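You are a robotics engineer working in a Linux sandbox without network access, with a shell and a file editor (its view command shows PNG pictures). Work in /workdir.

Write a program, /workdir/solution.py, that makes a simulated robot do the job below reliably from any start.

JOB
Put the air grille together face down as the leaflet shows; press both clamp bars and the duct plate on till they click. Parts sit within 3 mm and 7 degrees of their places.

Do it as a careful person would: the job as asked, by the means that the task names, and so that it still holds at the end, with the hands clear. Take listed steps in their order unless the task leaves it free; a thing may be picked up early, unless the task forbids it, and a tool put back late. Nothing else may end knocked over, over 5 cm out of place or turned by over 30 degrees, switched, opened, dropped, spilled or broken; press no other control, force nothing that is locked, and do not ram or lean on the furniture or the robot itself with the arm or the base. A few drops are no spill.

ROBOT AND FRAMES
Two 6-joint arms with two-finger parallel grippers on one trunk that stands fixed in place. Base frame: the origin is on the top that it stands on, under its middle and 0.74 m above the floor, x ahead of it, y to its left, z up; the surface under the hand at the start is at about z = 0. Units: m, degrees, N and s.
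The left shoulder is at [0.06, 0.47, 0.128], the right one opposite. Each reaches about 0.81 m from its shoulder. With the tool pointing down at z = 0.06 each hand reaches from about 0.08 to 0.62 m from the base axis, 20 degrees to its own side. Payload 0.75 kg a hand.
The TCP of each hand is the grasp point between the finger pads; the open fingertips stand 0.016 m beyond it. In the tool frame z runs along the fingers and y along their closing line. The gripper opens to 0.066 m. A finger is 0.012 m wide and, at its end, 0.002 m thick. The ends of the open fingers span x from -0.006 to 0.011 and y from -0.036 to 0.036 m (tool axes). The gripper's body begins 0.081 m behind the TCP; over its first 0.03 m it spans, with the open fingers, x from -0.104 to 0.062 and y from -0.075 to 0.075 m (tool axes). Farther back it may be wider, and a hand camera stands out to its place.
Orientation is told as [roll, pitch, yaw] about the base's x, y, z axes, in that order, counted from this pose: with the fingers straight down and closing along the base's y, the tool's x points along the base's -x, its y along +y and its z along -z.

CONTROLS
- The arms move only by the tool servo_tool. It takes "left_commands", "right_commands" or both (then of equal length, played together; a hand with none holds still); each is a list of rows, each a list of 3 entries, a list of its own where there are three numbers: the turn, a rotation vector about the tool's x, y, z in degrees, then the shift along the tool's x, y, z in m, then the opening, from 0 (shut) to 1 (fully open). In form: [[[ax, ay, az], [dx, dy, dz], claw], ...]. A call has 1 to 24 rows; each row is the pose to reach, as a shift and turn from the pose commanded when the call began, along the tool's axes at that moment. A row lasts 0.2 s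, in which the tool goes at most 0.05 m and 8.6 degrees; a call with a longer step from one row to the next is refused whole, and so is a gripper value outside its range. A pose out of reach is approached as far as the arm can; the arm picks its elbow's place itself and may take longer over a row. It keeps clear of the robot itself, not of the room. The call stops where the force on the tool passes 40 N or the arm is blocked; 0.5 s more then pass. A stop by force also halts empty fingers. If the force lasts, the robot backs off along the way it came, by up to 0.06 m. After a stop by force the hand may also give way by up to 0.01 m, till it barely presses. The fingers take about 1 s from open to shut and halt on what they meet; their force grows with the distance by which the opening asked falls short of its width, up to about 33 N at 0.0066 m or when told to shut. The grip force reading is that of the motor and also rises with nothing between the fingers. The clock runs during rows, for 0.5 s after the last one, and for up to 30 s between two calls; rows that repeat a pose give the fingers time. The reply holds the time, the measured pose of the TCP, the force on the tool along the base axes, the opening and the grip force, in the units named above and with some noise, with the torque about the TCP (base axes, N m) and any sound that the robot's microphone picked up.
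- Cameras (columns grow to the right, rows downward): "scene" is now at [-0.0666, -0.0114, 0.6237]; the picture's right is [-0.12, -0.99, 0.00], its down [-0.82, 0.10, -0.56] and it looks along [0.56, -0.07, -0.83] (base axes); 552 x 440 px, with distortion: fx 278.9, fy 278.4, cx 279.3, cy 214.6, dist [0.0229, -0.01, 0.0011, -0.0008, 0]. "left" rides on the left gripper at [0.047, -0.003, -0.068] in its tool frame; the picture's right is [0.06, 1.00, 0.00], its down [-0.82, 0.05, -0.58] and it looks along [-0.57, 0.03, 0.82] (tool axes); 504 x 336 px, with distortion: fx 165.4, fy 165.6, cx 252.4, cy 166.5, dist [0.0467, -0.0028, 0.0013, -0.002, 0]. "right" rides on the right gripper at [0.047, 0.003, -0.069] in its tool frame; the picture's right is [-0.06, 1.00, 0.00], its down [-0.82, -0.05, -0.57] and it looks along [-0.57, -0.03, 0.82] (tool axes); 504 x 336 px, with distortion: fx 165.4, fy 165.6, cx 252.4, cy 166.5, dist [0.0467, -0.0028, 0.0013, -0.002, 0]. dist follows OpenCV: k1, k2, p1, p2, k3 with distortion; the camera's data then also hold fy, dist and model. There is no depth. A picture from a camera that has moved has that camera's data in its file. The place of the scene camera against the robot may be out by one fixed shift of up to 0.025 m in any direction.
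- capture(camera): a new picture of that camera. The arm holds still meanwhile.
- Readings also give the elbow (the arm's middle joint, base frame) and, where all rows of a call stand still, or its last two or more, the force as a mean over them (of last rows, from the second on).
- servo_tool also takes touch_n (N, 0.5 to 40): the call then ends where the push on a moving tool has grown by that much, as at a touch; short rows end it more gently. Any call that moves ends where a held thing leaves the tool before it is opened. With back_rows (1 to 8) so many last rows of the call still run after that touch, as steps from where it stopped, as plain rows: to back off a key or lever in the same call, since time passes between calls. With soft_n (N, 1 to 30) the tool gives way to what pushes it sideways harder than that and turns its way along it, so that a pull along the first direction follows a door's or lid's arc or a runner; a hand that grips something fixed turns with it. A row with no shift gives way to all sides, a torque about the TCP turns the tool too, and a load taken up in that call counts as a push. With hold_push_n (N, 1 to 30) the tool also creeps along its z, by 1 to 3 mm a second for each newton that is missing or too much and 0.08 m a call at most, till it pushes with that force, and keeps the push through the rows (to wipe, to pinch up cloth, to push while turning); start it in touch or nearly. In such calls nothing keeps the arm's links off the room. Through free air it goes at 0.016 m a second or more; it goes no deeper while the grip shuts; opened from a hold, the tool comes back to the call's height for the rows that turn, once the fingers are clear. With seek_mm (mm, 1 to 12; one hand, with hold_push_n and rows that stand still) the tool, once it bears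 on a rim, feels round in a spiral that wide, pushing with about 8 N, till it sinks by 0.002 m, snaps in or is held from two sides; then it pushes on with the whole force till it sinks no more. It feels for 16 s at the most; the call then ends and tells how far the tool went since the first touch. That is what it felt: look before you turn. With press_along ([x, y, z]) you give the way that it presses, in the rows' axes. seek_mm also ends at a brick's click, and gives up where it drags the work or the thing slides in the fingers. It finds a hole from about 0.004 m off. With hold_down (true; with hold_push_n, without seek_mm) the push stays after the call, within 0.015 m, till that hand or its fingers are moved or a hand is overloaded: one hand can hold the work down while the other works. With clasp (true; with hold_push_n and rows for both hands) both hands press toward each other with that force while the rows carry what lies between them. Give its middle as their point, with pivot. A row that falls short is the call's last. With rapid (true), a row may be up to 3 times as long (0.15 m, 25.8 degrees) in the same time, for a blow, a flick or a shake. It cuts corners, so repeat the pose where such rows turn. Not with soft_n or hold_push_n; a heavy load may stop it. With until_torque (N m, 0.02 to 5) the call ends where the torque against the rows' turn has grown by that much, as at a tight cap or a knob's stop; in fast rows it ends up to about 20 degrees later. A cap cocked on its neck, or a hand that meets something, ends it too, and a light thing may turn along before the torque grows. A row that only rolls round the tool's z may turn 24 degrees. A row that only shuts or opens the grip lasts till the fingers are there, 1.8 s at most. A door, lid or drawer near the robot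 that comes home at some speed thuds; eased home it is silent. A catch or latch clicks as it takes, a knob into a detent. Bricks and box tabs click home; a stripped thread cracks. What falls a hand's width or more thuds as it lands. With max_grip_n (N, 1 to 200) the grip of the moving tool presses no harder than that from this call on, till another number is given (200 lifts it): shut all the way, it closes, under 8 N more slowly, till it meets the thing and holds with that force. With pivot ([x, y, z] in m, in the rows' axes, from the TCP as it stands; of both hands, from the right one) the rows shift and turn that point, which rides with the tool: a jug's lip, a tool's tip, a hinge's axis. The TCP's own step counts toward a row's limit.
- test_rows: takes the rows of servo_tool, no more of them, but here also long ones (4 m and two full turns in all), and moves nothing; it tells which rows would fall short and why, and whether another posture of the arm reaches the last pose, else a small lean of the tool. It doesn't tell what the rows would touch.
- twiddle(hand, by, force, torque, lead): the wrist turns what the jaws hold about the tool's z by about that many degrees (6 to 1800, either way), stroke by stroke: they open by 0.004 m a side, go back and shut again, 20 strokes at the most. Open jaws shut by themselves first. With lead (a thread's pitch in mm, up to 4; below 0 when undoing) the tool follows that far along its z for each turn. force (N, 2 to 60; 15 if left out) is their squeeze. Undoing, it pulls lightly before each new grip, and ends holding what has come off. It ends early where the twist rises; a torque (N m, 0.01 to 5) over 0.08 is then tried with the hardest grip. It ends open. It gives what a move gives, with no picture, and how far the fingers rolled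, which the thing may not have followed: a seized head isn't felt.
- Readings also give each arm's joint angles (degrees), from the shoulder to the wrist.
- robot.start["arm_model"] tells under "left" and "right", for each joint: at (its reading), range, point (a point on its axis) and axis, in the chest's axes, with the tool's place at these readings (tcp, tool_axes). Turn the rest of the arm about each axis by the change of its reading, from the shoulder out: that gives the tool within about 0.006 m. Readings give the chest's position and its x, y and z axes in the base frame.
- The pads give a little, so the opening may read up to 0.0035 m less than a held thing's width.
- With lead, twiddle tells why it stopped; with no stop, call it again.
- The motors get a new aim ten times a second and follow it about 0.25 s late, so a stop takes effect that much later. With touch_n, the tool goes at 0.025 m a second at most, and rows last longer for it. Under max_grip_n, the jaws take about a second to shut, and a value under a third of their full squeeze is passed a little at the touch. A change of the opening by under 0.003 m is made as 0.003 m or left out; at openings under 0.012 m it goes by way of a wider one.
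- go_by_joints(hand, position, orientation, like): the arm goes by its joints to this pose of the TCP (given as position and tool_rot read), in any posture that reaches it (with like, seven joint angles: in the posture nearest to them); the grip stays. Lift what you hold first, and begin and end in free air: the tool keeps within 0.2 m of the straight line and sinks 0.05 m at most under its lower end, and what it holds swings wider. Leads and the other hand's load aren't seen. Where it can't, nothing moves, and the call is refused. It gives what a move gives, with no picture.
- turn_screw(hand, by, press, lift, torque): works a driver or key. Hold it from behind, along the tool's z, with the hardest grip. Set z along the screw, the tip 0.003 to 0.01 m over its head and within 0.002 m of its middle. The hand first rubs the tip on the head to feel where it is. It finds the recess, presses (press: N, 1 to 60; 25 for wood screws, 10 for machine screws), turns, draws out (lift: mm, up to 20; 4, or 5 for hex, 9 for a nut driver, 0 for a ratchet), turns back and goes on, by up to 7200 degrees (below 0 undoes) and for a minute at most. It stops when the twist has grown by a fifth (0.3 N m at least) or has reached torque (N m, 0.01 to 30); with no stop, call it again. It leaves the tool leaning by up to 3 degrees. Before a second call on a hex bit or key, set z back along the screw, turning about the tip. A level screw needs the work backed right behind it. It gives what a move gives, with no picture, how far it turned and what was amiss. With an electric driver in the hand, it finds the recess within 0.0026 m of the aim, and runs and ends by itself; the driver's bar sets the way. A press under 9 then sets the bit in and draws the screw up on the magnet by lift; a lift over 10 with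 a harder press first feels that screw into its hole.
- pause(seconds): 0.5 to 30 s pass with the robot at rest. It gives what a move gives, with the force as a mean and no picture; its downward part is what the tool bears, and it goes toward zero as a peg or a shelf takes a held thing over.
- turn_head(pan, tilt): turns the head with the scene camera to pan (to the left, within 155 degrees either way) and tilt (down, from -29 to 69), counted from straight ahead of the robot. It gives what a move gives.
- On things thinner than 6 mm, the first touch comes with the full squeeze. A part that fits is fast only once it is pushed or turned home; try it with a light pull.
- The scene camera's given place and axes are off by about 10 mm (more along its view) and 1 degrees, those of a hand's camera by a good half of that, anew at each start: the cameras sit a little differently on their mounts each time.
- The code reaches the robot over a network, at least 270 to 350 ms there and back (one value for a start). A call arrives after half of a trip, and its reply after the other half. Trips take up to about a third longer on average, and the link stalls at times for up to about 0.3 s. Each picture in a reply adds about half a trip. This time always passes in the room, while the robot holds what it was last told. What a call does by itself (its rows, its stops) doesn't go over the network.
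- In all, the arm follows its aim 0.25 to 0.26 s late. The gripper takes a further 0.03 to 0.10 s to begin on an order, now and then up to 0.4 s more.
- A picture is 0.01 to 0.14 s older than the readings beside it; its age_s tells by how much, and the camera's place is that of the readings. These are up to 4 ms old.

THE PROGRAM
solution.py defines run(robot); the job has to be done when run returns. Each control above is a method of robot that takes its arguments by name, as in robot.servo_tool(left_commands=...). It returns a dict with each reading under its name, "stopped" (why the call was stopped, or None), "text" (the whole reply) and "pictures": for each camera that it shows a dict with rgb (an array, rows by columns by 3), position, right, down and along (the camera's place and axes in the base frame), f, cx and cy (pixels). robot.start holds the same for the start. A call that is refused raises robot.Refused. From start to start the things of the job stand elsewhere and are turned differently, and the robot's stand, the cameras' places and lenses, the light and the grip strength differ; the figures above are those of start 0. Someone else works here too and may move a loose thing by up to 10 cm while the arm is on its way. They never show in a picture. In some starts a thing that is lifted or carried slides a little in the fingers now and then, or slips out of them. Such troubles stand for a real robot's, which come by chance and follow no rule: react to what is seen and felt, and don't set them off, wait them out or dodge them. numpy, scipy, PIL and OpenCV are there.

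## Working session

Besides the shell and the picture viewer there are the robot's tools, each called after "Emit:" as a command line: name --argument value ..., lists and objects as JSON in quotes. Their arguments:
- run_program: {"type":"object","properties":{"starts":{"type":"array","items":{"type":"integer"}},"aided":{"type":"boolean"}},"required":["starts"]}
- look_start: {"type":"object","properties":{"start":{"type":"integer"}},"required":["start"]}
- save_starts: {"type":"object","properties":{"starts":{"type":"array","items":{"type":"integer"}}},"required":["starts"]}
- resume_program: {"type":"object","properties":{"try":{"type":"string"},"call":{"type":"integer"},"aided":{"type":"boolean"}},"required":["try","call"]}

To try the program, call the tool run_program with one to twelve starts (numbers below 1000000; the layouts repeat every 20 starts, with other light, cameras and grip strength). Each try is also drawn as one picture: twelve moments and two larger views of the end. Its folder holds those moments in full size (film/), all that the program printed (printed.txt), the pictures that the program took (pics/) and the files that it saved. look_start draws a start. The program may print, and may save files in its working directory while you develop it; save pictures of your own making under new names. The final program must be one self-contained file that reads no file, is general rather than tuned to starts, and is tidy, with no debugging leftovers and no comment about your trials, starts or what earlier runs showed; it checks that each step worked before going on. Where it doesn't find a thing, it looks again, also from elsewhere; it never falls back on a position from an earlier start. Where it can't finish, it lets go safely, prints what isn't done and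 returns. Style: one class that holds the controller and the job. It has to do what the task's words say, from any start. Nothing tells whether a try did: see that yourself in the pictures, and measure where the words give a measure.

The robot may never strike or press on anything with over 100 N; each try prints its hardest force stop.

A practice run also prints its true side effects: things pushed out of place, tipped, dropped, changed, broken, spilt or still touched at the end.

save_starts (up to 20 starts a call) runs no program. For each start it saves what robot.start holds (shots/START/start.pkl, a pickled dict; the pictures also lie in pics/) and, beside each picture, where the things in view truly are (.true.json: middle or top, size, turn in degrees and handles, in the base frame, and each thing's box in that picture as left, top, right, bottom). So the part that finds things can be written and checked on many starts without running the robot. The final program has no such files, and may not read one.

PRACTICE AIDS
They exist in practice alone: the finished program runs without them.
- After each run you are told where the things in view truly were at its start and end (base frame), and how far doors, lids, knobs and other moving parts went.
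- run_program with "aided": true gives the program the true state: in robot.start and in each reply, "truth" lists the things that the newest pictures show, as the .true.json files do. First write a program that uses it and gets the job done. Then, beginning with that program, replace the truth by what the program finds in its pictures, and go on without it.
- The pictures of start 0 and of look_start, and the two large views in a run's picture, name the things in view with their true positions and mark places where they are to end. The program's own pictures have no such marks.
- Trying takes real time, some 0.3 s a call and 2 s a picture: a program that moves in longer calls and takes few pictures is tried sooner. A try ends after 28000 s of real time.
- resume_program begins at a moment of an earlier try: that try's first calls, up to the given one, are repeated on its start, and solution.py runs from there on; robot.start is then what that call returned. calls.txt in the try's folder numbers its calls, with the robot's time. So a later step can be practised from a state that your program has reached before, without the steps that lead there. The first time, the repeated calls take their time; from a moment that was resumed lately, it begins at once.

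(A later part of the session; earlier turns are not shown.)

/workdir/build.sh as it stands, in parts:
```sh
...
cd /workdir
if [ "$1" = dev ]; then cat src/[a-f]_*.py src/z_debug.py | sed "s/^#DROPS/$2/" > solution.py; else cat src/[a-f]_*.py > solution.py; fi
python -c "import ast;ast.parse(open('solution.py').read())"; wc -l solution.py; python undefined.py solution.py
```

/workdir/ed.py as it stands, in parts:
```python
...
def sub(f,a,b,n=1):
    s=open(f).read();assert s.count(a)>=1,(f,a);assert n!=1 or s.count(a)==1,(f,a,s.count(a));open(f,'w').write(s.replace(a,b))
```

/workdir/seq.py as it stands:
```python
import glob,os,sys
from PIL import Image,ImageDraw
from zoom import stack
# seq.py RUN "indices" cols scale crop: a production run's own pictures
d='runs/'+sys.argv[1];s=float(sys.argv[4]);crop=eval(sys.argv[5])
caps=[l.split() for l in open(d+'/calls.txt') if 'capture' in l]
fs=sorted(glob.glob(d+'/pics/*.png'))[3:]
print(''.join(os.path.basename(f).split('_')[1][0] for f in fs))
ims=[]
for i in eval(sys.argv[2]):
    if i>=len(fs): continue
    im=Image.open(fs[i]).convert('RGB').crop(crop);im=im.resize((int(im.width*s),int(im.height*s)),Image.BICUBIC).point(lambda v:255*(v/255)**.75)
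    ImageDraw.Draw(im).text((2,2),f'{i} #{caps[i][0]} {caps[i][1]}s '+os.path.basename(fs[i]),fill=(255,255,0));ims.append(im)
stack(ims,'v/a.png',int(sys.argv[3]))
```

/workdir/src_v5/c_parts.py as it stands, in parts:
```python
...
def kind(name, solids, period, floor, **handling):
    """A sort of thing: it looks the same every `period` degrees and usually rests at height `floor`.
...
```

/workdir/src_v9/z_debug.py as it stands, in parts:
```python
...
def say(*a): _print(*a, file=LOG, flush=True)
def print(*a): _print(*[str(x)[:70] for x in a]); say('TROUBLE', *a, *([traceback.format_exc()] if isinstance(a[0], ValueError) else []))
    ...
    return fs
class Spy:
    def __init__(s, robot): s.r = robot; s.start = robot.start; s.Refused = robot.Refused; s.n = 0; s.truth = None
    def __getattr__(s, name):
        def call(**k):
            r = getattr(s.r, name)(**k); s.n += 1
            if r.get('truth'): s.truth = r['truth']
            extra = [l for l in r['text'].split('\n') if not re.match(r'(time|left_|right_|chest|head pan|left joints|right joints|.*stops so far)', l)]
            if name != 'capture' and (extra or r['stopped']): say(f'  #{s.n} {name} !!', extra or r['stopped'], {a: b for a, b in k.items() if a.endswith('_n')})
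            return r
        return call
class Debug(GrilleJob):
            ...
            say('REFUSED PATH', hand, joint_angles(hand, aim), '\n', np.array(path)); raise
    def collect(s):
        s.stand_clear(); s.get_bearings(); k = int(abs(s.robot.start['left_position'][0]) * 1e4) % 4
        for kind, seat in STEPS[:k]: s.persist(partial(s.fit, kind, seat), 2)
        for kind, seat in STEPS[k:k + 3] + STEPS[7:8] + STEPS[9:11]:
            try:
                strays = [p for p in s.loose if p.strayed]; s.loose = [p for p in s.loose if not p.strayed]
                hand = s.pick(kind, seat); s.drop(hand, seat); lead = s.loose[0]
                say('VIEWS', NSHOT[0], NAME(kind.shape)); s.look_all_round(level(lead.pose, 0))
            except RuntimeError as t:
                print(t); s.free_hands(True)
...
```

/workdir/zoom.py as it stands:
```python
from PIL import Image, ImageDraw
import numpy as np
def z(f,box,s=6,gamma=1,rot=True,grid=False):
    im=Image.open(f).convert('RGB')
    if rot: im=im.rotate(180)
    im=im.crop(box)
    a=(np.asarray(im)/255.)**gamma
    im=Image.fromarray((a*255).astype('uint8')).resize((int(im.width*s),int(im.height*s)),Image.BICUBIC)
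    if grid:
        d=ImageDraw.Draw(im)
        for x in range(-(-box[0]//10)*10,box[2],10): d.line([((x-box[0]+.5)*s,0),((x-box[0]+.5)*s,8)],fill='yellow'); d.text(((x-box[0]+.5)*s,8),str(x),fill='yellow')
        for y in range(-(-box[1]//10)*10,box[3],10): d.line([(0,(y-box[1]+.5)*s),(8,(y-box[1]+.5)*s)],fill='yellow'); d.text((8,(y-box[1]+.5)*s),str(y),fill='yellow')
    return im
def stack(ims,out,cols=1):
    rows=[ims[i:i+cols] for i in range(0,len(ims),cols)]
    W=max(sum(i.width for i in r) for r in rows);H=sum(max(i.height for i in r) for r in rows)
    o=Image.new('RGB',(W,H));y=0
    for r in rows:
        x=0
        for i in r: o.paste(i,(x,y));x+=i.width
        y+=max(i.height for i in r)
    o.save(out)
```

View /workdir/runs/044_start427/film.png

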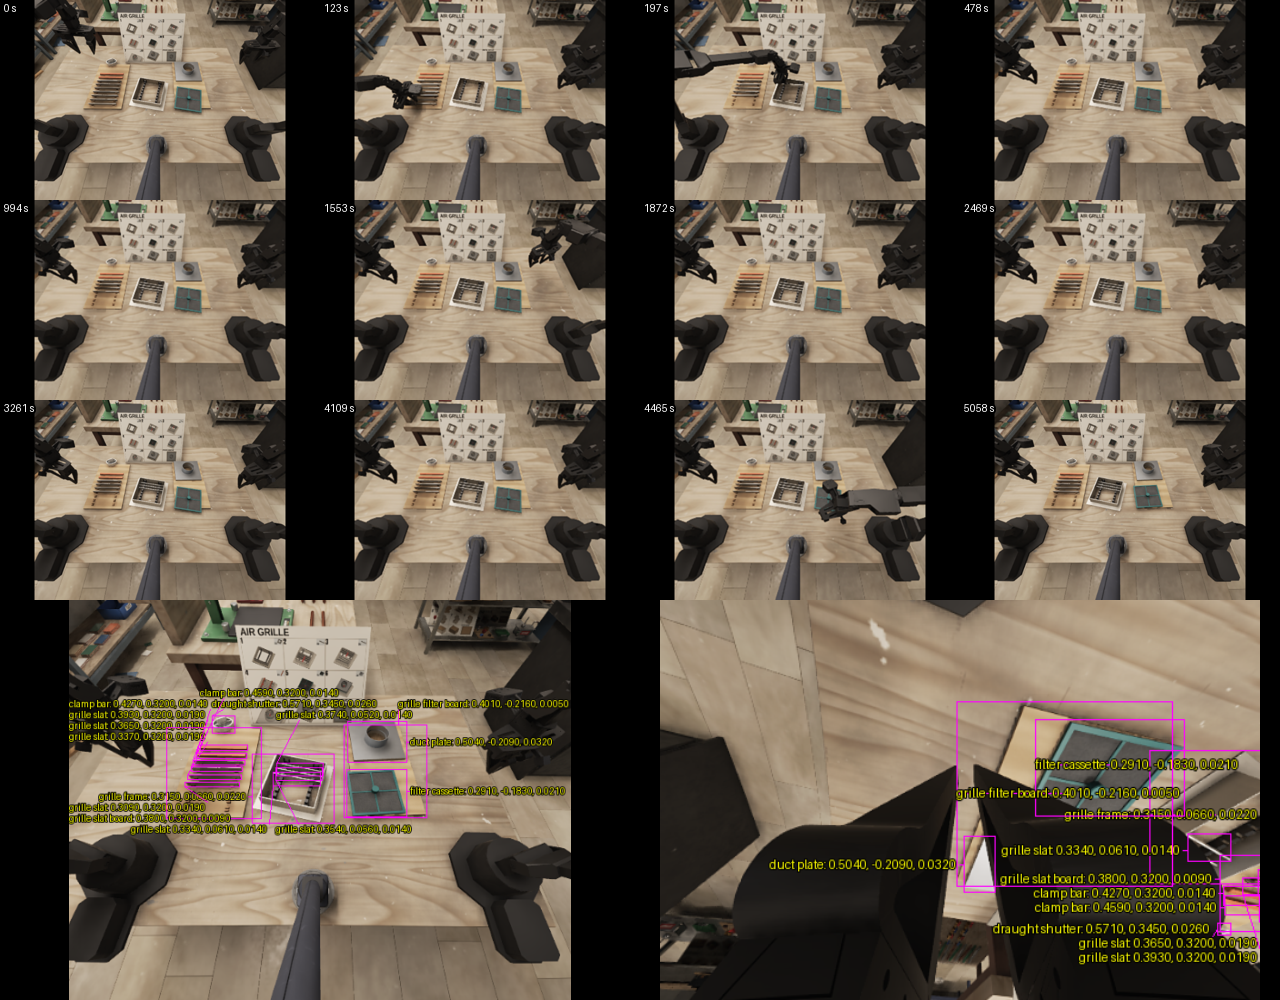

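```bash
cd /workdir && sed -i "s|fs=sorted(glob.glob(d+'/pics/\*.png'))\[3:\]|fs=sorted(glob.glob(d+'/pics/*.png'),key=lambda f:int(os.path.basename(f).split('_')[0]))[3:]|" seq.py && python seq.py 044_start427 "[7,8,9,10,16,17,18,19,24,25,26,27,28,29,30,31,32,33,34,35]" 5 0.8 "(0,0,504,336)" | cut -c1-200; cat w1.py; cat dev.py
```

```text
srrrrlllllllllllllllllllllllllllllllllllllllllllllllllsllllllllllllllllllrrrlllrrrlllrrrlllrrrlllrrrlsllllllllllllllllllrrrlllrrrlllrrrlllrrrlllrrrlsllllllllllllllllllrrrlllrrrlllrrrlllrrrlllrrrlsllll
import json,sys,glob,importlib.util
import numpy as np
from PIL import Image
exec(''.join(open(f).read() for f in sorted(glob.glob('src/[a-f]_*.py'))))
np.set_printoptions(precision=1,suppress=True,linewidth=200)
def load(f):
    p=json.load(open(f+'.json')); p['rgb']=np.array(Image.open(f+'.png').convert('RGB')); return make_view(p)
if __name__=='__main__':
    v=load('runs/036_start403/pics/411_scene')
    for tries in (6,12):
      for z in (9,0):
        fits=search([v],SHUTTER,flat(350,0,z),400,180,SPOTTED,tries=tries)
        print(tries,z,[(unpose(f.pose)[[0,1,2,5]].round().tolist(),round(float(f.score),2)) for f in fits])
    j=GrilleJob.__new__(GrilleJob); j.arms={h:Record(offsets=np.zeros(6)) for h in SIDE}; j.loose=[]; j.frame=new_thing(FRAME,flat(299,14,0,2))
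    print(j.plan_pick(new_thing(SHUTTER,flat(657,331,0,98)),STEPS[-1][1]))
import glob,json,pickle,time,sys
exec(''.join(open(f).read() for f in sorted(glob.glob('/workdir/src/[a-e]_*.py'))))
from PIL import Image,ImageDraw
from zoom import stack
np.set_printoptions(precision=2,suppress=True,linewidth=200)
def loadv(f):
    d=json.load(open(f.replace('.png','.json')));d['rgb']=np.array(Image.open(f).convert('RGB'));v=make_view(d);v.raw=d['rgb'];v.name=f;return v
def darkmask(v):
    g=cv2.GaussianBlur(v.raw.astype('f4').max(2),(0,0),1);m=(g<42).astype('u1');m[:135]=0
    m=cv2.morphologyEx(m,cv2.MORPH_OPEN,np.ones((7,7),'u1'))
    n,l=cv2.connectedComponents(m);keep=set(l[-5:,:].ravel())|set(l[200:,:3].ravel())|set(l[200:,-3:].ravel());keep.discard(0)
    v.hidden=cv2.dilate(np.isin(l,list(keep)).astype('u1'),np.ones((9,9),'u1'))>0
    return v
def show(v,fits,s=2,gamma=.7,crop=None,text=None,mask=False):
    """fits: (shape, pose[, colour])"""
    raw=v.raw.astype('f4')
    if mask: raw=raw+v.hidden[...,None]*np.array([0,0,70])+v.explained.any(0)[...,None]*np.array([0,50,0])
    im=cv2.resize(((raw.clip(0,255)/255.)**gamma*255).astype('u1'),None,fx=s,fy=s,interpolation=cv2.INTER_CUBIC)
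    for sh,T,*c in fits:
        e=outline(v,sh,T)
        for u in e.pixels: cv2.circle(im,(int((u[0]+.5)*s),int((u[1]+.5)*s)),1 if s>2 else 0,c[0] if c else (0,255,0),-1)
    if crop is not None: im=im[int(crop[1]*s):int(crop[3]*s),int(crop[0]*s):int(crop[2]*s)]
    im=Image.fromarray(im)
    if text: ImageDraw.Draw(im).text((2,2),text,fill=(255,255,0))
    return im
def plot(series,title='',w=310,h=230,yr=None):
    im=Image.new('RGB',(w,h),'white');d=ImageDraw.Draw(im);P=np.array([(x,y) for x,y,*_ in series],float)
    lo,hi=P.min(0)-1e-6,P.max(0)+1e-6
    if yr: lo[1],hi[1]=yr
    f=lambda x,y:(32+(x-lo[0])/(hi[0]-lo[0])*(w-40),h-16-(y-lo[1])/(hi[1]-lo[1])*(h-30))
    for k in np.linspace(0,1,5):
        y=lo[1]+k*(hi[1]-lo[1]);d.line([f(lo[0],y),f(hi[0],y)],fill=(220,220,220));d.text((0,f(0,y)[1]-5),'%.2f'%y,fill='black')
        x=lo[0]+k*(hi[0]-lo[0]);d.text((f(x,0)[0]-12,h-12),'%.0f'%x,fill='black')
    for x,y,c,*r in series:
        u,v=f(x,y);d.ellipse([u-2,v-2,u+2,v+2],fill=c if not r or r[0] else None,outline=c)
    d.text((60,0),title,fill='black');return im
def loadrun(d):
    import os
    if os.path.exists(f'/workdir/runs/{d}/shots.pkl'): return pickle.load(open(f'/workdir/runs/{d}/shots.pkl','rb'))
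    f=open(f'/workdir/runs/{d}/shots.pk','rb');L=[]
    while True:
        try: L.append(pickle.load(f))
        except Exception: return L
def viewof(sh):
    v=make_view(sh['pic']);v.raw=sh['pic']['rgb'];v.camera=sh['camera'].copy()
    if sh['cam']!='scene': hide_fingers(v,sh['tools'][sh['cam']],sh['widths'][sh['cam']]+1)
    return v
def fitsof(sh):
    return [(globals()[n].shape,T) for n,T,sc,a in sh['fits']]
def tilt_of(T): return np.degrees(np.arccos(np.clip(T[2, 2], -1, 1)))
```

View /workdir/v/a.png

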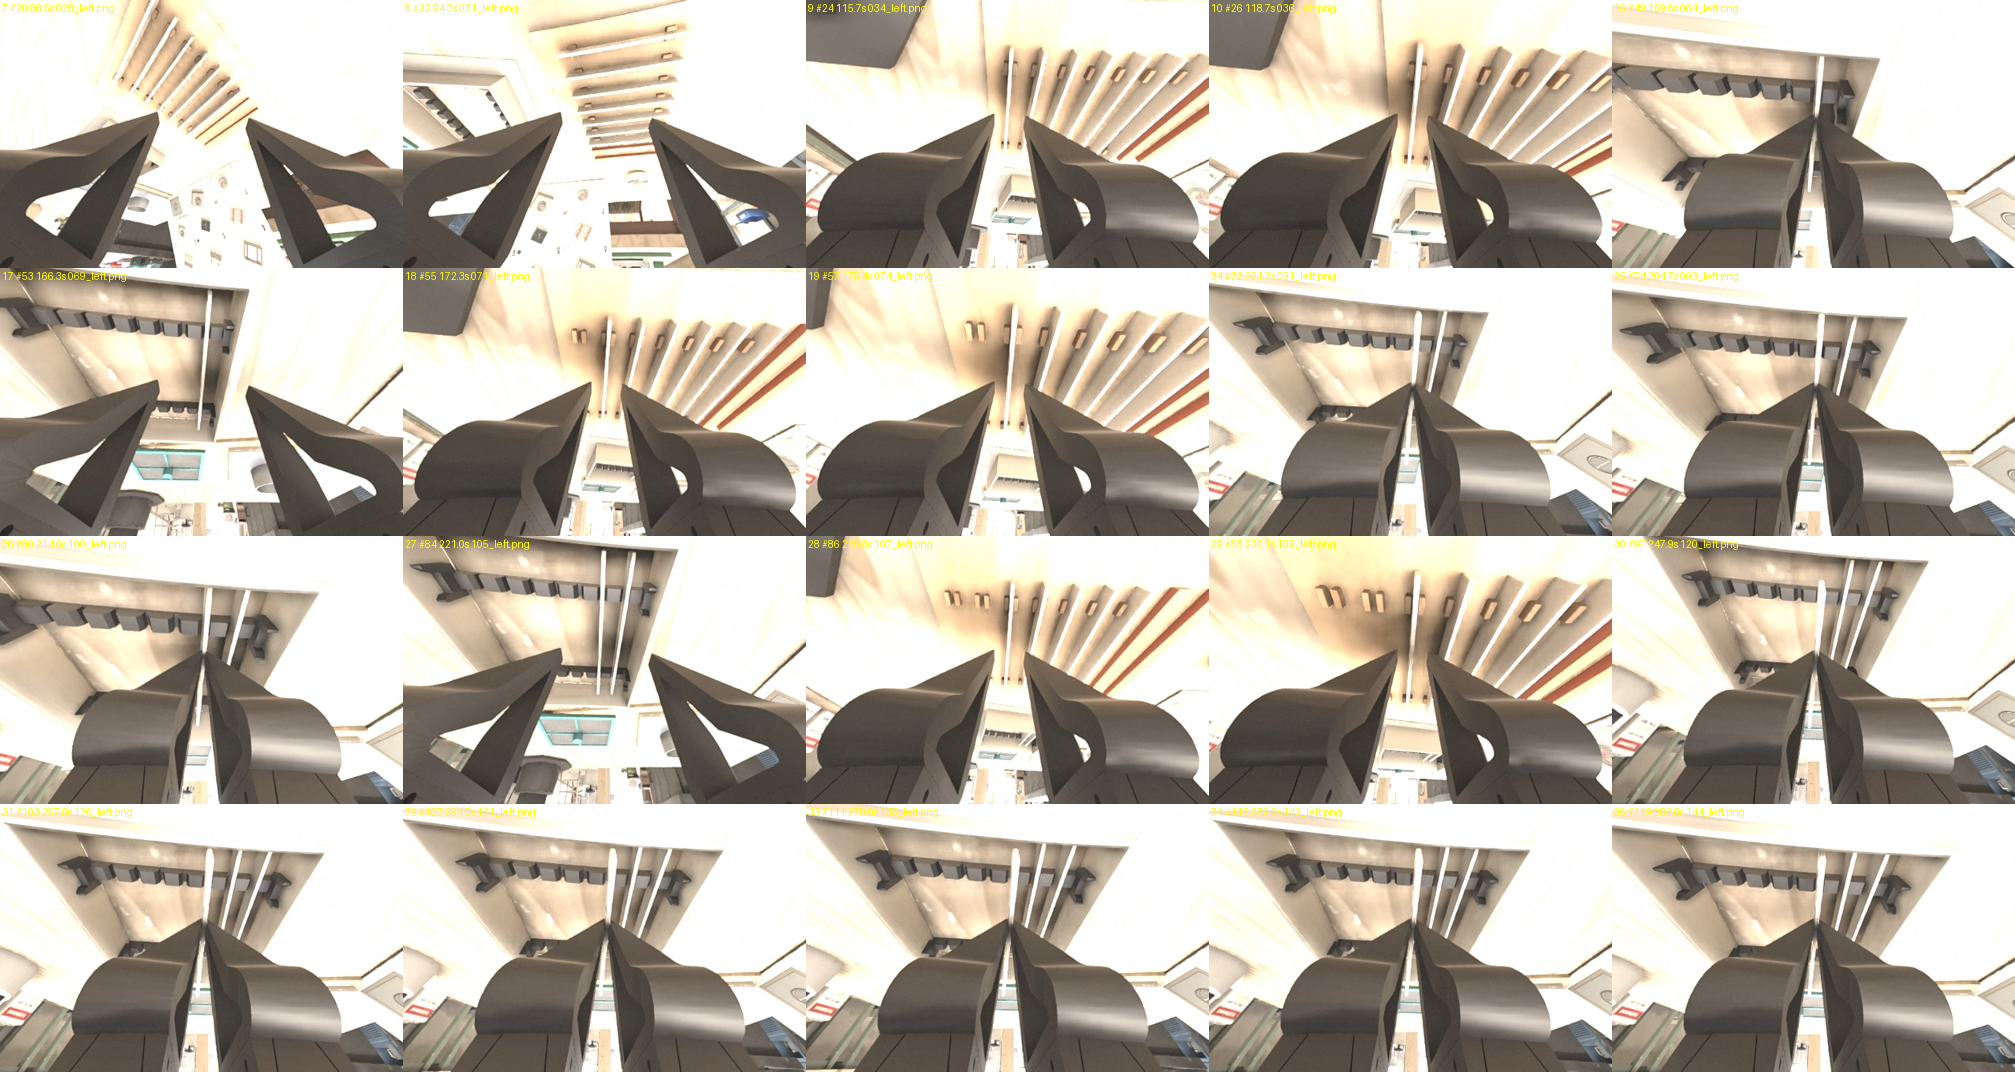

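```bash
cd /workdir && sed -i 's/.point(lambda v:255\*(v\/255)\*\*.75)/.point(lambda v:255*(v\/255)**float(os.environ.get("G",.75)))/' seq.py && G=1 python seq.py 044_start427 "range(36,52)" 4 0.95 "(0,0,504,336)" | cut -c1-10; cat runs/044_start427/pics/109_left.json
```

```text
srrrrlllll
{"position": [0.2744, 0.4051, 0.1092], "right": [0.9946, 0.0991, 0.0308], "down": [0.0477, -0.7005, 0.712], "along": [0.0921, -0.7067, -0.7015], "f": 165.4, "cx": 252.4, "cy": 166.5, "fy": 165.6, "dist": [0.0467, -0.0028, 0.0013, -0.002, 0], "model": "radial", "age_s": 0.035}
```

View /workdir/v/a.png

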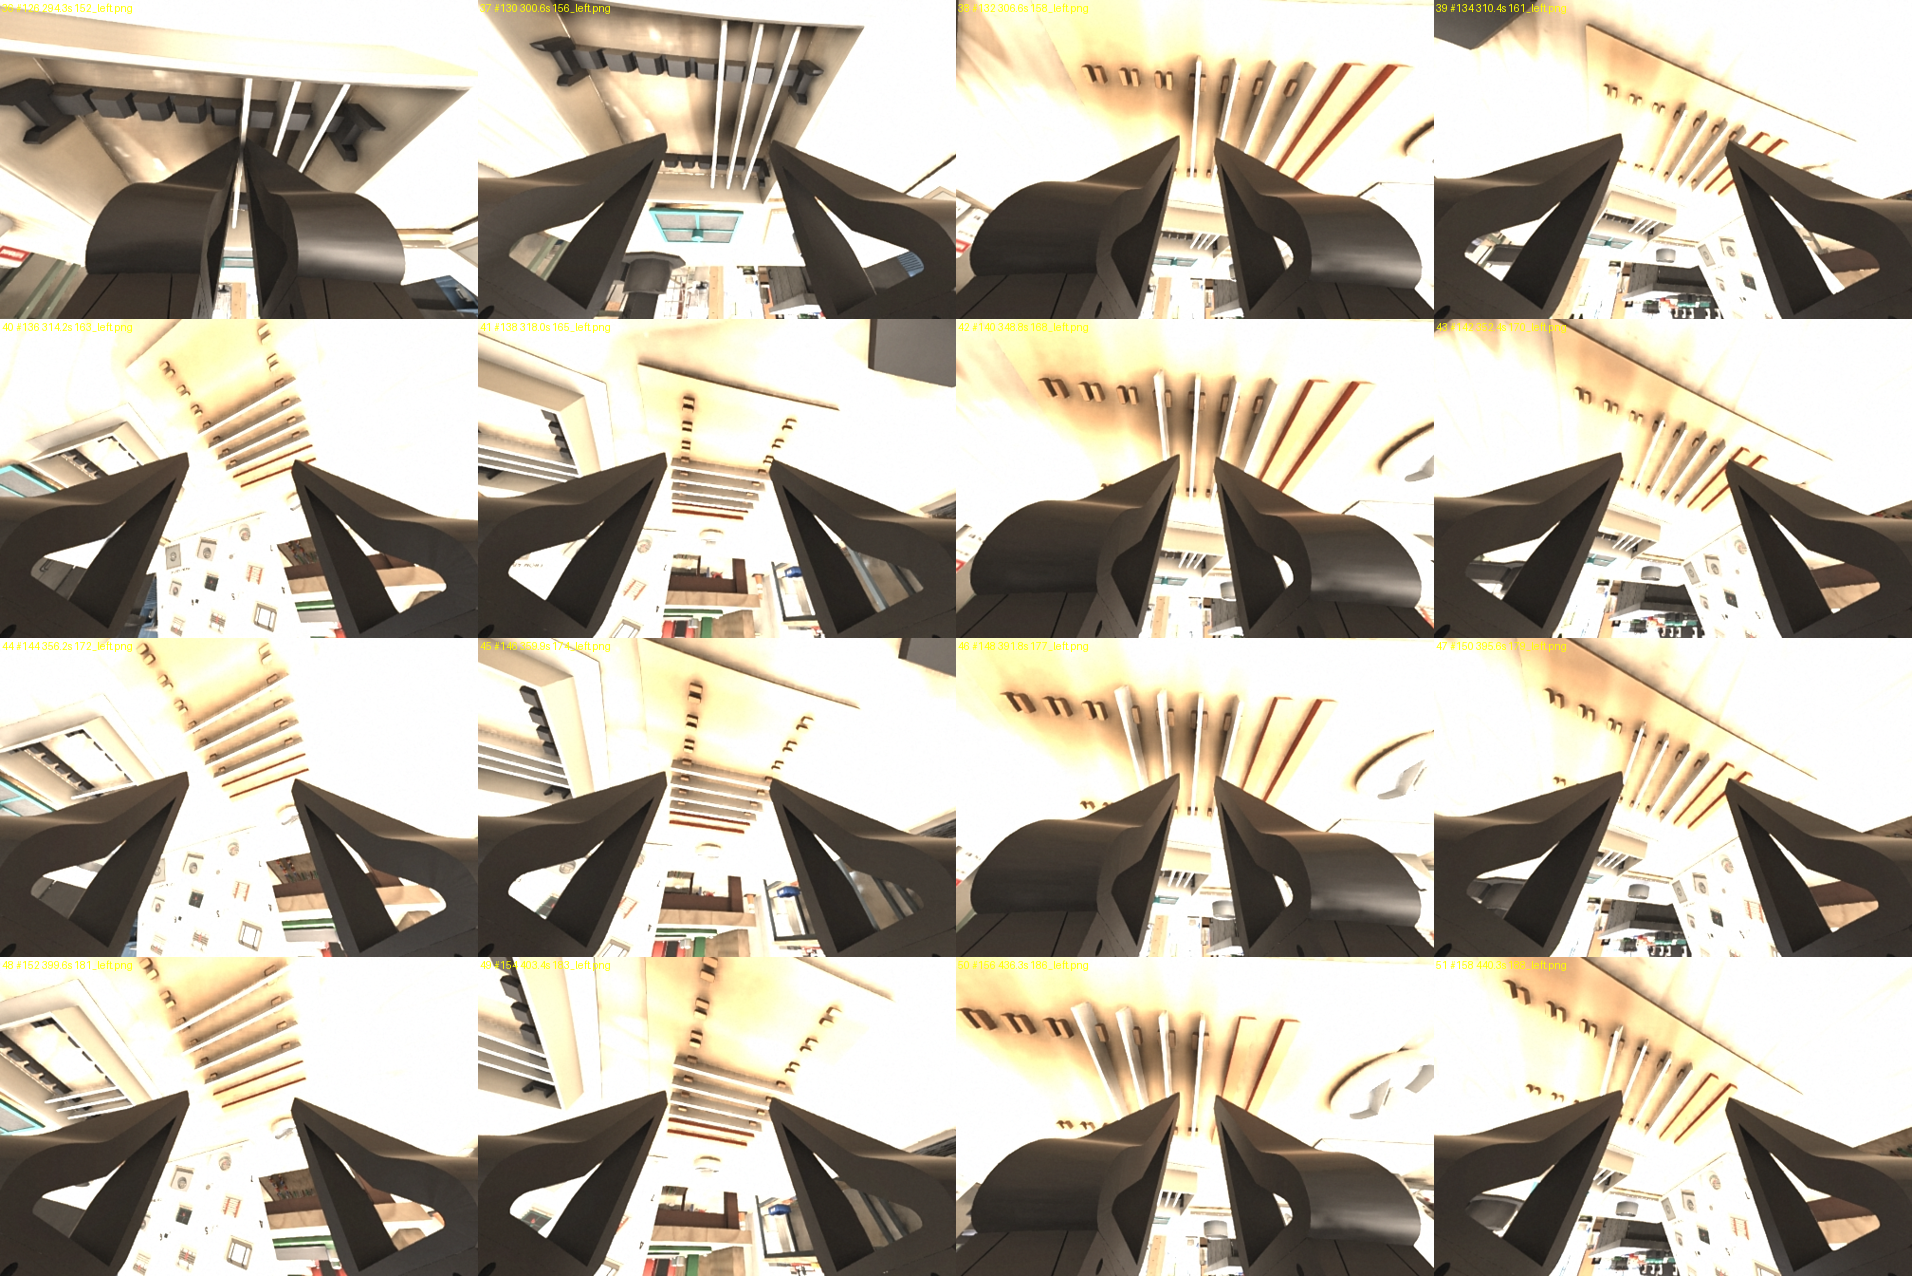

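```bash
cd /workdir && cat > ex.py <<'E'
import glob,os,numpy as np
from PIL import Image
R={}
for d in glob.glob('runs/*_start*')+glob.glob('shots/*'):
    n=int(d.split('start')[-1].split('/')[-1])
    if n in R: continue
    r=[]
    for c in ('left','right','scene'):
        f=glob.glob(f'{d}/pics/000_{c}.png')
        if not f: break
        a=np.array(Image.open(f[0]).convert('RGB')).astype(float)
        a=a[:130,100:400] if c!='scene' else a[150:330,150:400]
        r.append((np.mean(a[...,0]>=250),np.mean(a[...,2]>=250),np.median(a[...,1])))
    if len(r)==3: R[n]=r
print(len(R))
for i,c in enumerate(('left','right','scene')):
    L=sorted(R,key=lambda n:-R[n][i][2]-50*R[n][i][1])
    print(c,'bright',[(n,int(R[n][i][2]),round(R[n][i][0],2),round(R[n][i][1],2)) for n in L[:9]])
    print(c,'dark',[(n,int(R[n][i][2])) for n in L[-8:]], 'pct',np.percentile([R[n][i][2] for n in R],[5,25,50,75,95]))
E
python ex.py
```

```text
153
left bright [(427, 254, np.float64(0.83), np.float64(0.53)), (209, 178, np.float64(0.0), np.float64(0.0)), (327, 177, np.float64(0.01), np.float64(0.0)), (2, 176, np.float64(0.03), np.float64(0.01)), (31, 173, np.float64(0.0), np.float64(0.0)), (346, 170, np.float64(0.0), np.float64(0.0)), (304, 170, np.float64(0.0), np.float64(0.0)), (426, 170, np.float64(0.01), np.float64(0.0)), (65, 167, np.float64(0.01), np.float64(0.0))]
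left dark [(415, 121), (33, 119), (58, 119), (55, 118), (315, 117), (12, 116), (120, 113), (420, 110)] pct [120.2 141.  148.  159.  168.2]
right bright [(51, 203, np.float64(0.47), np.float64(0.02)), (4, 198, np.float64(0.2), np.float64(0.03)), (428, 174, np.float64(0.03), np.float64(0.02)), (10, 172, np.float64(0.03), np.float64(0.02)), (44, 170, np.float64(0.03), np.float64(0.01)), (346, 170, np.float64(0.03), np.float64(0.0)), (416, 168, np.float64(0.05), np.float64(0.01)), (309, 165, np.float64(0.01), np.float64(0.0)), (100, 163, np.float64(0.03), np.float64(0.0))]
right dark [(418, 108), (47, 107), (14, 105), (407, 104), (414, 102), (218, 102), (34, 102), (5, 98)] pct [108.6 125.  138.  147.  163.8]
scene bright [(65, 181, np.float64(0.02), np.float64(0.01)), (417, 175, np.float64(0.01), np.float64(0.0)), (214, 164, np.float64(0.01), np.float64(0.0)), (351, 159, np.float64(0.01), np.float64(0.0)), (316, 158, np.float64(0.01), np.float64(0.0)), (410, 158, np.float64(0.0), np.float64(0.0)), (28, 158, np.float64(0.0), np.float64(0.0)), (411, 157, np.float64(0.01), np.float64(0.0)), (402, 157, np.float64(0.01), np.float64(0.0))]
scene dark [(5, 126), (307, 126), (404, 125), (322, 125), (126, 123), (202, 120), (422, 120), (326, 119)] pct [126.6 135.  141.  147.  157. ]
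```

```bash
cd /workdir && python - <<'E'
from PIL import Image,ImageDraw
import glob
from zoom import stack
ims=[]
for n,c in ((427,'left'),(427,'right'),(327,'left'),(407,'left'),(51,'right'),(4,'right')):
    f=(glob.glob(f'runs/*_start{n}/pics/000_{c}.png')+glob.glob(f'shots/{n}/pics/000_{c}.png'))[0]
    im=Image.open(f).convert('RGB');ImageDraw.Draw(im).text((2,2),f,fill=(255,0,0));ims.append(im)
stack(ims,'v/a.png',3)
E
```

```text
(no output)
```

View /workdir/v/a.png

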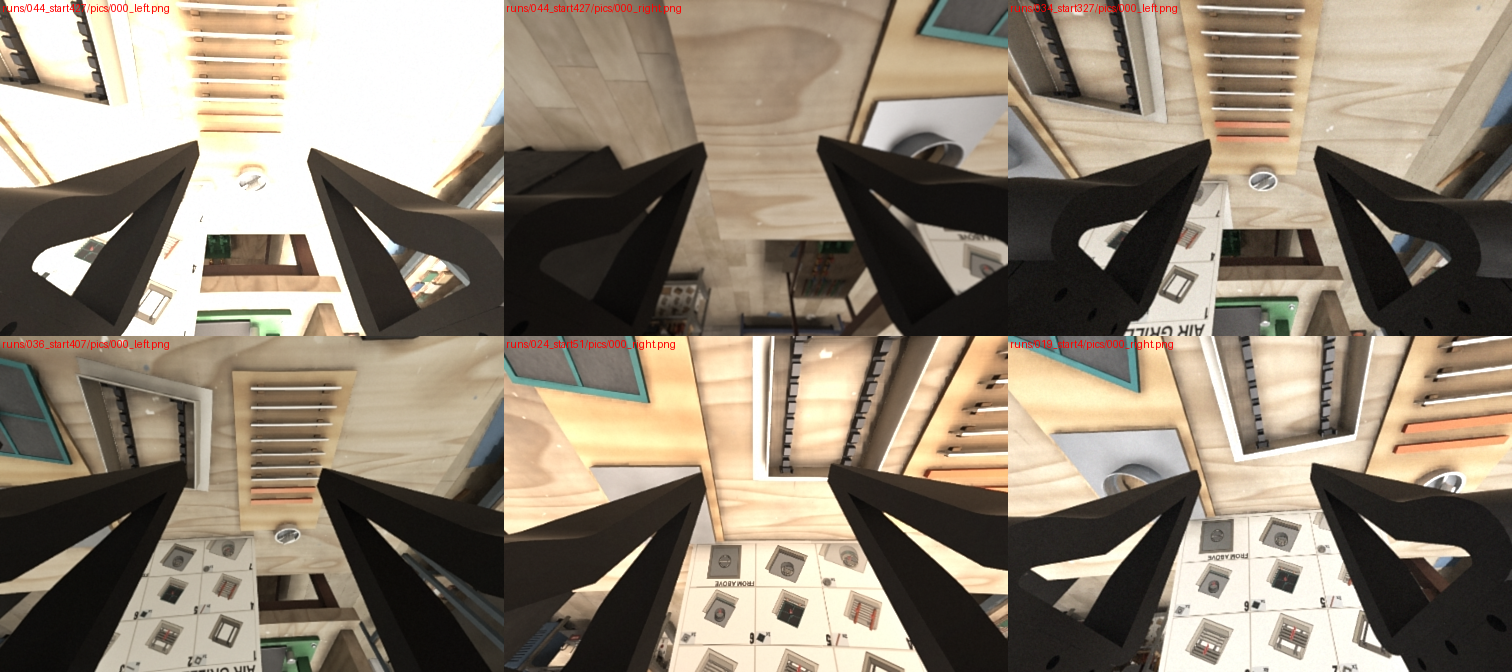

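Emit:
save_starts --starts '[1007,1027,1047,1067,1087,1011,1031,1051,1071,1091,1004,1024,1044,1064,1084,1009,1029,1002,1022,1006]'

```text
shots/1007: start.pkl, pics/000_scene.true.json, pics/000_right.true.json, pics/000_left.true.json
shots/1027: start.pkl, pics/000_scene.true.json, pics/000_right.true.json, pics/000_left.true.json
shots/1047: start.pkl, pics/000_scene.true.json, pics/000_right.true.json, pics/000_left.true.json
shots/1067: start.pkl, pics/000_scene.true.json, pics/000_right.true.json, pics/000_left.true.json
shots/1087: start.pkl, pics/000_scene.true.json, pics/000_right.true.json, pics/000_left.true.json
shots/1011: start.pkl, pics/000_scene.true.json, pics/000_right.true.json, pics/000_left.true.json
shots/1031: start.pkl, pics/000_scene.true.json, pics/000_right.true.json, pics/000_left.true.json
shots/1051: start.pkl, pics/000_scene.true.json, pics/000_right.true.json, pics/000_left.true.json
shots/1071: start.pkl, pics/000_scene.true.json, pics/000_right.true.json, pics/000_left.true.json
shots/1091: start.pkl, pics/000_scene.true.json, pics/000_right.true.json, pics/000_left.true.json
shots/1004: start.pkl, pics/000_scene.true.json, pics/000_right.true.json, pics/000_left.true.json
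shots/1024: start.pkl, pics/000_scene.true.json, pics/000_right.true.json, pics/000_left.true.json
shots/1044: start.pkl, pics/000_scene.true.json, pics/000_right.true.json, pics/000_left.true.json
shots/1064: start.pkl, pics/000_scene.true.json, pics/000_right.true.json, pics/000_left.true.json
shots/1084: start.pkl, pics/000_scene.true.json, pics/000_right.true.json, pics/000_left.true.json
shots/1009: start.pkl, pics/000_scene.true.json, pics/000_right.true.json, pics/000_left.true.json
shots/1029: start.pkl, pics/000_scene.true.json, pics/000_right.true.json, pics/000_left.true.json
shots/1002: start.pkl, pics/000_scene.true.json, pics/000_right.true.json, pics/000_left.true.json
shots/1022: start.pkl, pics/000_scene.true.json, pics/000_right.true.json, pics/000_left.true.json
shots/1006: start.pkl, pics/000_scene.true.json, pics/000_right.true.json, pics/000_left.true.json
```

```bash
cd /workdir && python ex.py | cut -c1-330 | sed 's/np.float64//g' && cat src/b_shape.py | head -40 && python - <<'E'
from ed import *
sub(Z, '''    def collect(s):
''', '''    def __setattr__(s, name, value):
        object.__setattr__(s, name, value * 0.7 if name == 'strictness' and MODE == 'lax' else value)
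    def collect(s):
''')
sub(Z, '''class Spy:
''', '''_tints = tints
def tints(views, kind, T, cue):
    r = _tints(views, kind, T, cue); say('      tints', kind.name, np.round(r, 2).tolist())
    return [1] if MODE == 'lax' else r
GAINS = {}
#GAINS
def burn(reply):
    for cam, g in GAINS.items():
        p = (reply.get('pictures') or {}).get(cam)
        if p is not None and not p.get('burnt'):
            p['rgb'] = np.clip(np.asarray(p['rgb'], np.float32) * g, 0, 255).astype(np.uint8); p['burnt'] = True
    return reply
class Spy:
''')
sub(Z, "s.start = robot.start;", "s.start = burn(robot.start);")
sub(Z, "r = getattr(s.r, name)(**k); s.n += 1", "r = burn(getattr(s.r, name)(**k)); s.n += 1")
E
sed -i 's|sed "s/^#DROPS/$2/"|sed "s/^#DROPS/$2/; s/^#GAINS/$3/"|' build.sh; cat build.sh; ./build.sh dev "MODE = 'lax'"
```

```text
173
left bright [(427, 254, (0.83), (0.53)), (209, 178, (0.0), (0.0)), (327, 177, (0.01), (0.0)), (2, 176, (0.03), (0.01)), (1067, 175, (0.01), (0.0)), (31, 173, (0.0), (0.0)), (1009, 172, (0.01), np.floa
left dark [(33, 119), (58, 119), (55, 118), (315, 117), (12, 116), (1024, 114), (120, 113), (420, 110)] pct [120.2 139.  148.  159.  170. ]
right bright [(51, 203, (0.47), (0.02)), (4, 198, (0.2), (0.03)), (428, 174, (0.03), (0.02)), (10, 172, (0.03), (0.02)), (44, 170, (0.03), (0.01)), (346, 170, (0.03), (0.0)), (416, 168, (0.05), np.flo
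right dark [(47, 107), (1027, 106), (14, 105), (407, 104), (414, 102), (218, 102), (34, 102), (5, 98)] pct [108.6 124.  137.  147.  163. ]
scene bright [(65, 181, (0.02), (0.01)), (417, 175, (0.01), (0.0)), (214, 164, (0.01), (0.0)), (351, 159, (0.01), (0.0)), (316, 158, (0.01), (0.0)), (410, 158, (0.0), (0.0)), (28, 158, (0.0), np.float
scene dark [(404, 125), (322, 125), (126, 123), (202, 120), (422, 120), (1044, 120), (326, 119), (1064, 113)] pct [126. 135. 141. 146. 157.]

# ---------------------------------------------------------------- solid models

PAINT = dict(table=(170, 150, 125), board=(185, 145, 95), white=(220, 212, 198), black=(55, 53, 50),
             orange=(200, 100, 62), teal=(72, 125, 115), mesh=(68, 65, 61), steel=(150, 150, 150),
             flap=(90, 90, 90), shadow=(60, 58, 55), lit=(400, 385, 360))


def box(paint, xs, ys, zs):
    return [(np.array([(x, y, z) for x in xs for y in ys for z in zs], float), paint)]


def prism(paint, section, axis, ends):
    return [(np.array([np.insert(p, axis, e) for p in np.array(section, float) for e in ends]), paint)]


def disc(paint, radius, zs, sides=24):
    angles = np.arange(sides) * 2 * np.pi / sides
    return prism(paint, radius * np.c_[np.cos(angles), np.sin(angles)], 2, zs)


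def ring(paint, radii, zs, sides=24):
    angles = np.array([0, 0, 1, 1]) * 2 * np.pi / sides
    section = np.tile(radii, 2)[:, None] * np.c_[np.cos(angles), np.sin(angles)]
    return around(prism(paint, section, 2, zs), sides)


def moved(solids, T):
    return [(apply(T, corners), paint) for corners, paint in solids]


def around(solids, copies):
    return [s for k in range(copies) for s in moved(solids, flat(yaw=360 * k / copies))]


def model(solids, spacing=2.5):
    """Convex solids as face planes for ray casting, with points spread along their edges."""
    faces, points, spans = [], [], []
    for corners, _ in solids:
        planes = ConvexHull(corners).equations
#!/bin/bash
cd /workdir
if [ "$1" = dev ]; then cat src/[a-f]_*.py src/z_debug.py | sed "s/^#DROPS/$2/; s/^#GAINS/$3/" > solution.py; else cat src/[a-f]_*.py > solution.py; fi
python -c "import ast;ast.parse(open('solution.py').read())"; wc -l solution.py; python undefined.py solution.py
1697 solution.py
undefined []
no attr [] unused methods [] unused globals [] long []
```

Emit:
run_program --starts '[427]' --aided true

```text
start 427: the program ran to its end; ended at 1885 s after 654 calls; force stops 3, the hardest at 52 N; side effects: none; picture: runs/046_start427/film.png
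truly, at the start (base frame, m): grille frame middle [0.312, 0.051, 0.022], turned -100.0 degrees; grille slat middle [0.225, 0.32, 0.019], turned -90.0 degrees; grille slat middle [0.253, 0.32, 0.019], turned -90.0 degrees; grille slat middle [0.281, 0.32, 0.019], turned -90.0 degrees; grille slat middle [0.309, 0.32, 0.019], turned -90.0 degrees; grille slat middle [0.337, 0.32, 0.019], turned -90.0 degrees; grille slat middle [0.365, 0.32, 0.019], turned -90.0 degrees; grille slat middle [0.393, 0.32, 0.019], turned -90.0 degrees; filter cassette middle [0.269, -0.188, 0.021], turned -100.0 degrees; draught shutter middle [0.571, 0.345, 0.026], turned 129.0 degrees; clamp bar middle [0.427, 0.32, 0.014], turned 0.0 degrees; clamp bar middle [0.459, 0.32, 0.014], turned 0.0 degrees; duct plate middle [0.495, -0.206, 0.032], turned -89.0 degrees; grille slat board middle [0.38, 0.32, 0.009], turned -90.0 degrees; grille filter board middle [0.399, -0.208, 0.005], turned -89.0 degrees; air grille leaflet middle [0.681, 0.042, 0.133], turned -89.0 degrees
truly, at the end (base frame, m): grille frame middle [0.314, 0.053, 0.022], turned -99.0 degrees; grille slat middle [0.189, 0.074, 0.01], turned -100.0 degrees; filter cassette middle [0.269, -0.188, 0.021], turned -100.0 degrees; draught shutter middle [0.614, 0.28, 0.021], turned -131.0 degrees; clamp bar middle [0.452, 0.036, 0.048], turned -13.0 degrees; clamp bar middle [0.481, 0.031, 0.042], turned -8.0 degrees; duct plate middle [0.495, -0.206, 0.032], turned -89.0 degrees; grille filter board middle [0.399, -0.208, 0.005], turned -89.0 degrees; grille slat board middle [0.397, 0.044, 0.053], turned -99.0 degrees
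stopped in row 5 (left hand): the held thing left the tool; the comman
the fingers missed the slat
stopped in row 6 (left hand): the force on the tool passed its limit a
stopped in row 6 (left hand): the force on the tool passed its limit a
stopped in row 6 (left hand): the force on the tool passed its limit a
stopped in row 4 (left hand): the held thing left the tool; the comman
the slat catches on the rim
the left arm fell short
the left arm fell short
the frame is not where it was
the frame is not where it was
the frame is not where it was
the frame is not where it was
the frame is not where it was
the frame is not where it was
the frame is not where it was
the frame is not where it was
Not fitted: slat, clamp bar, clamp bar, filter cassette, duct plate, d
```

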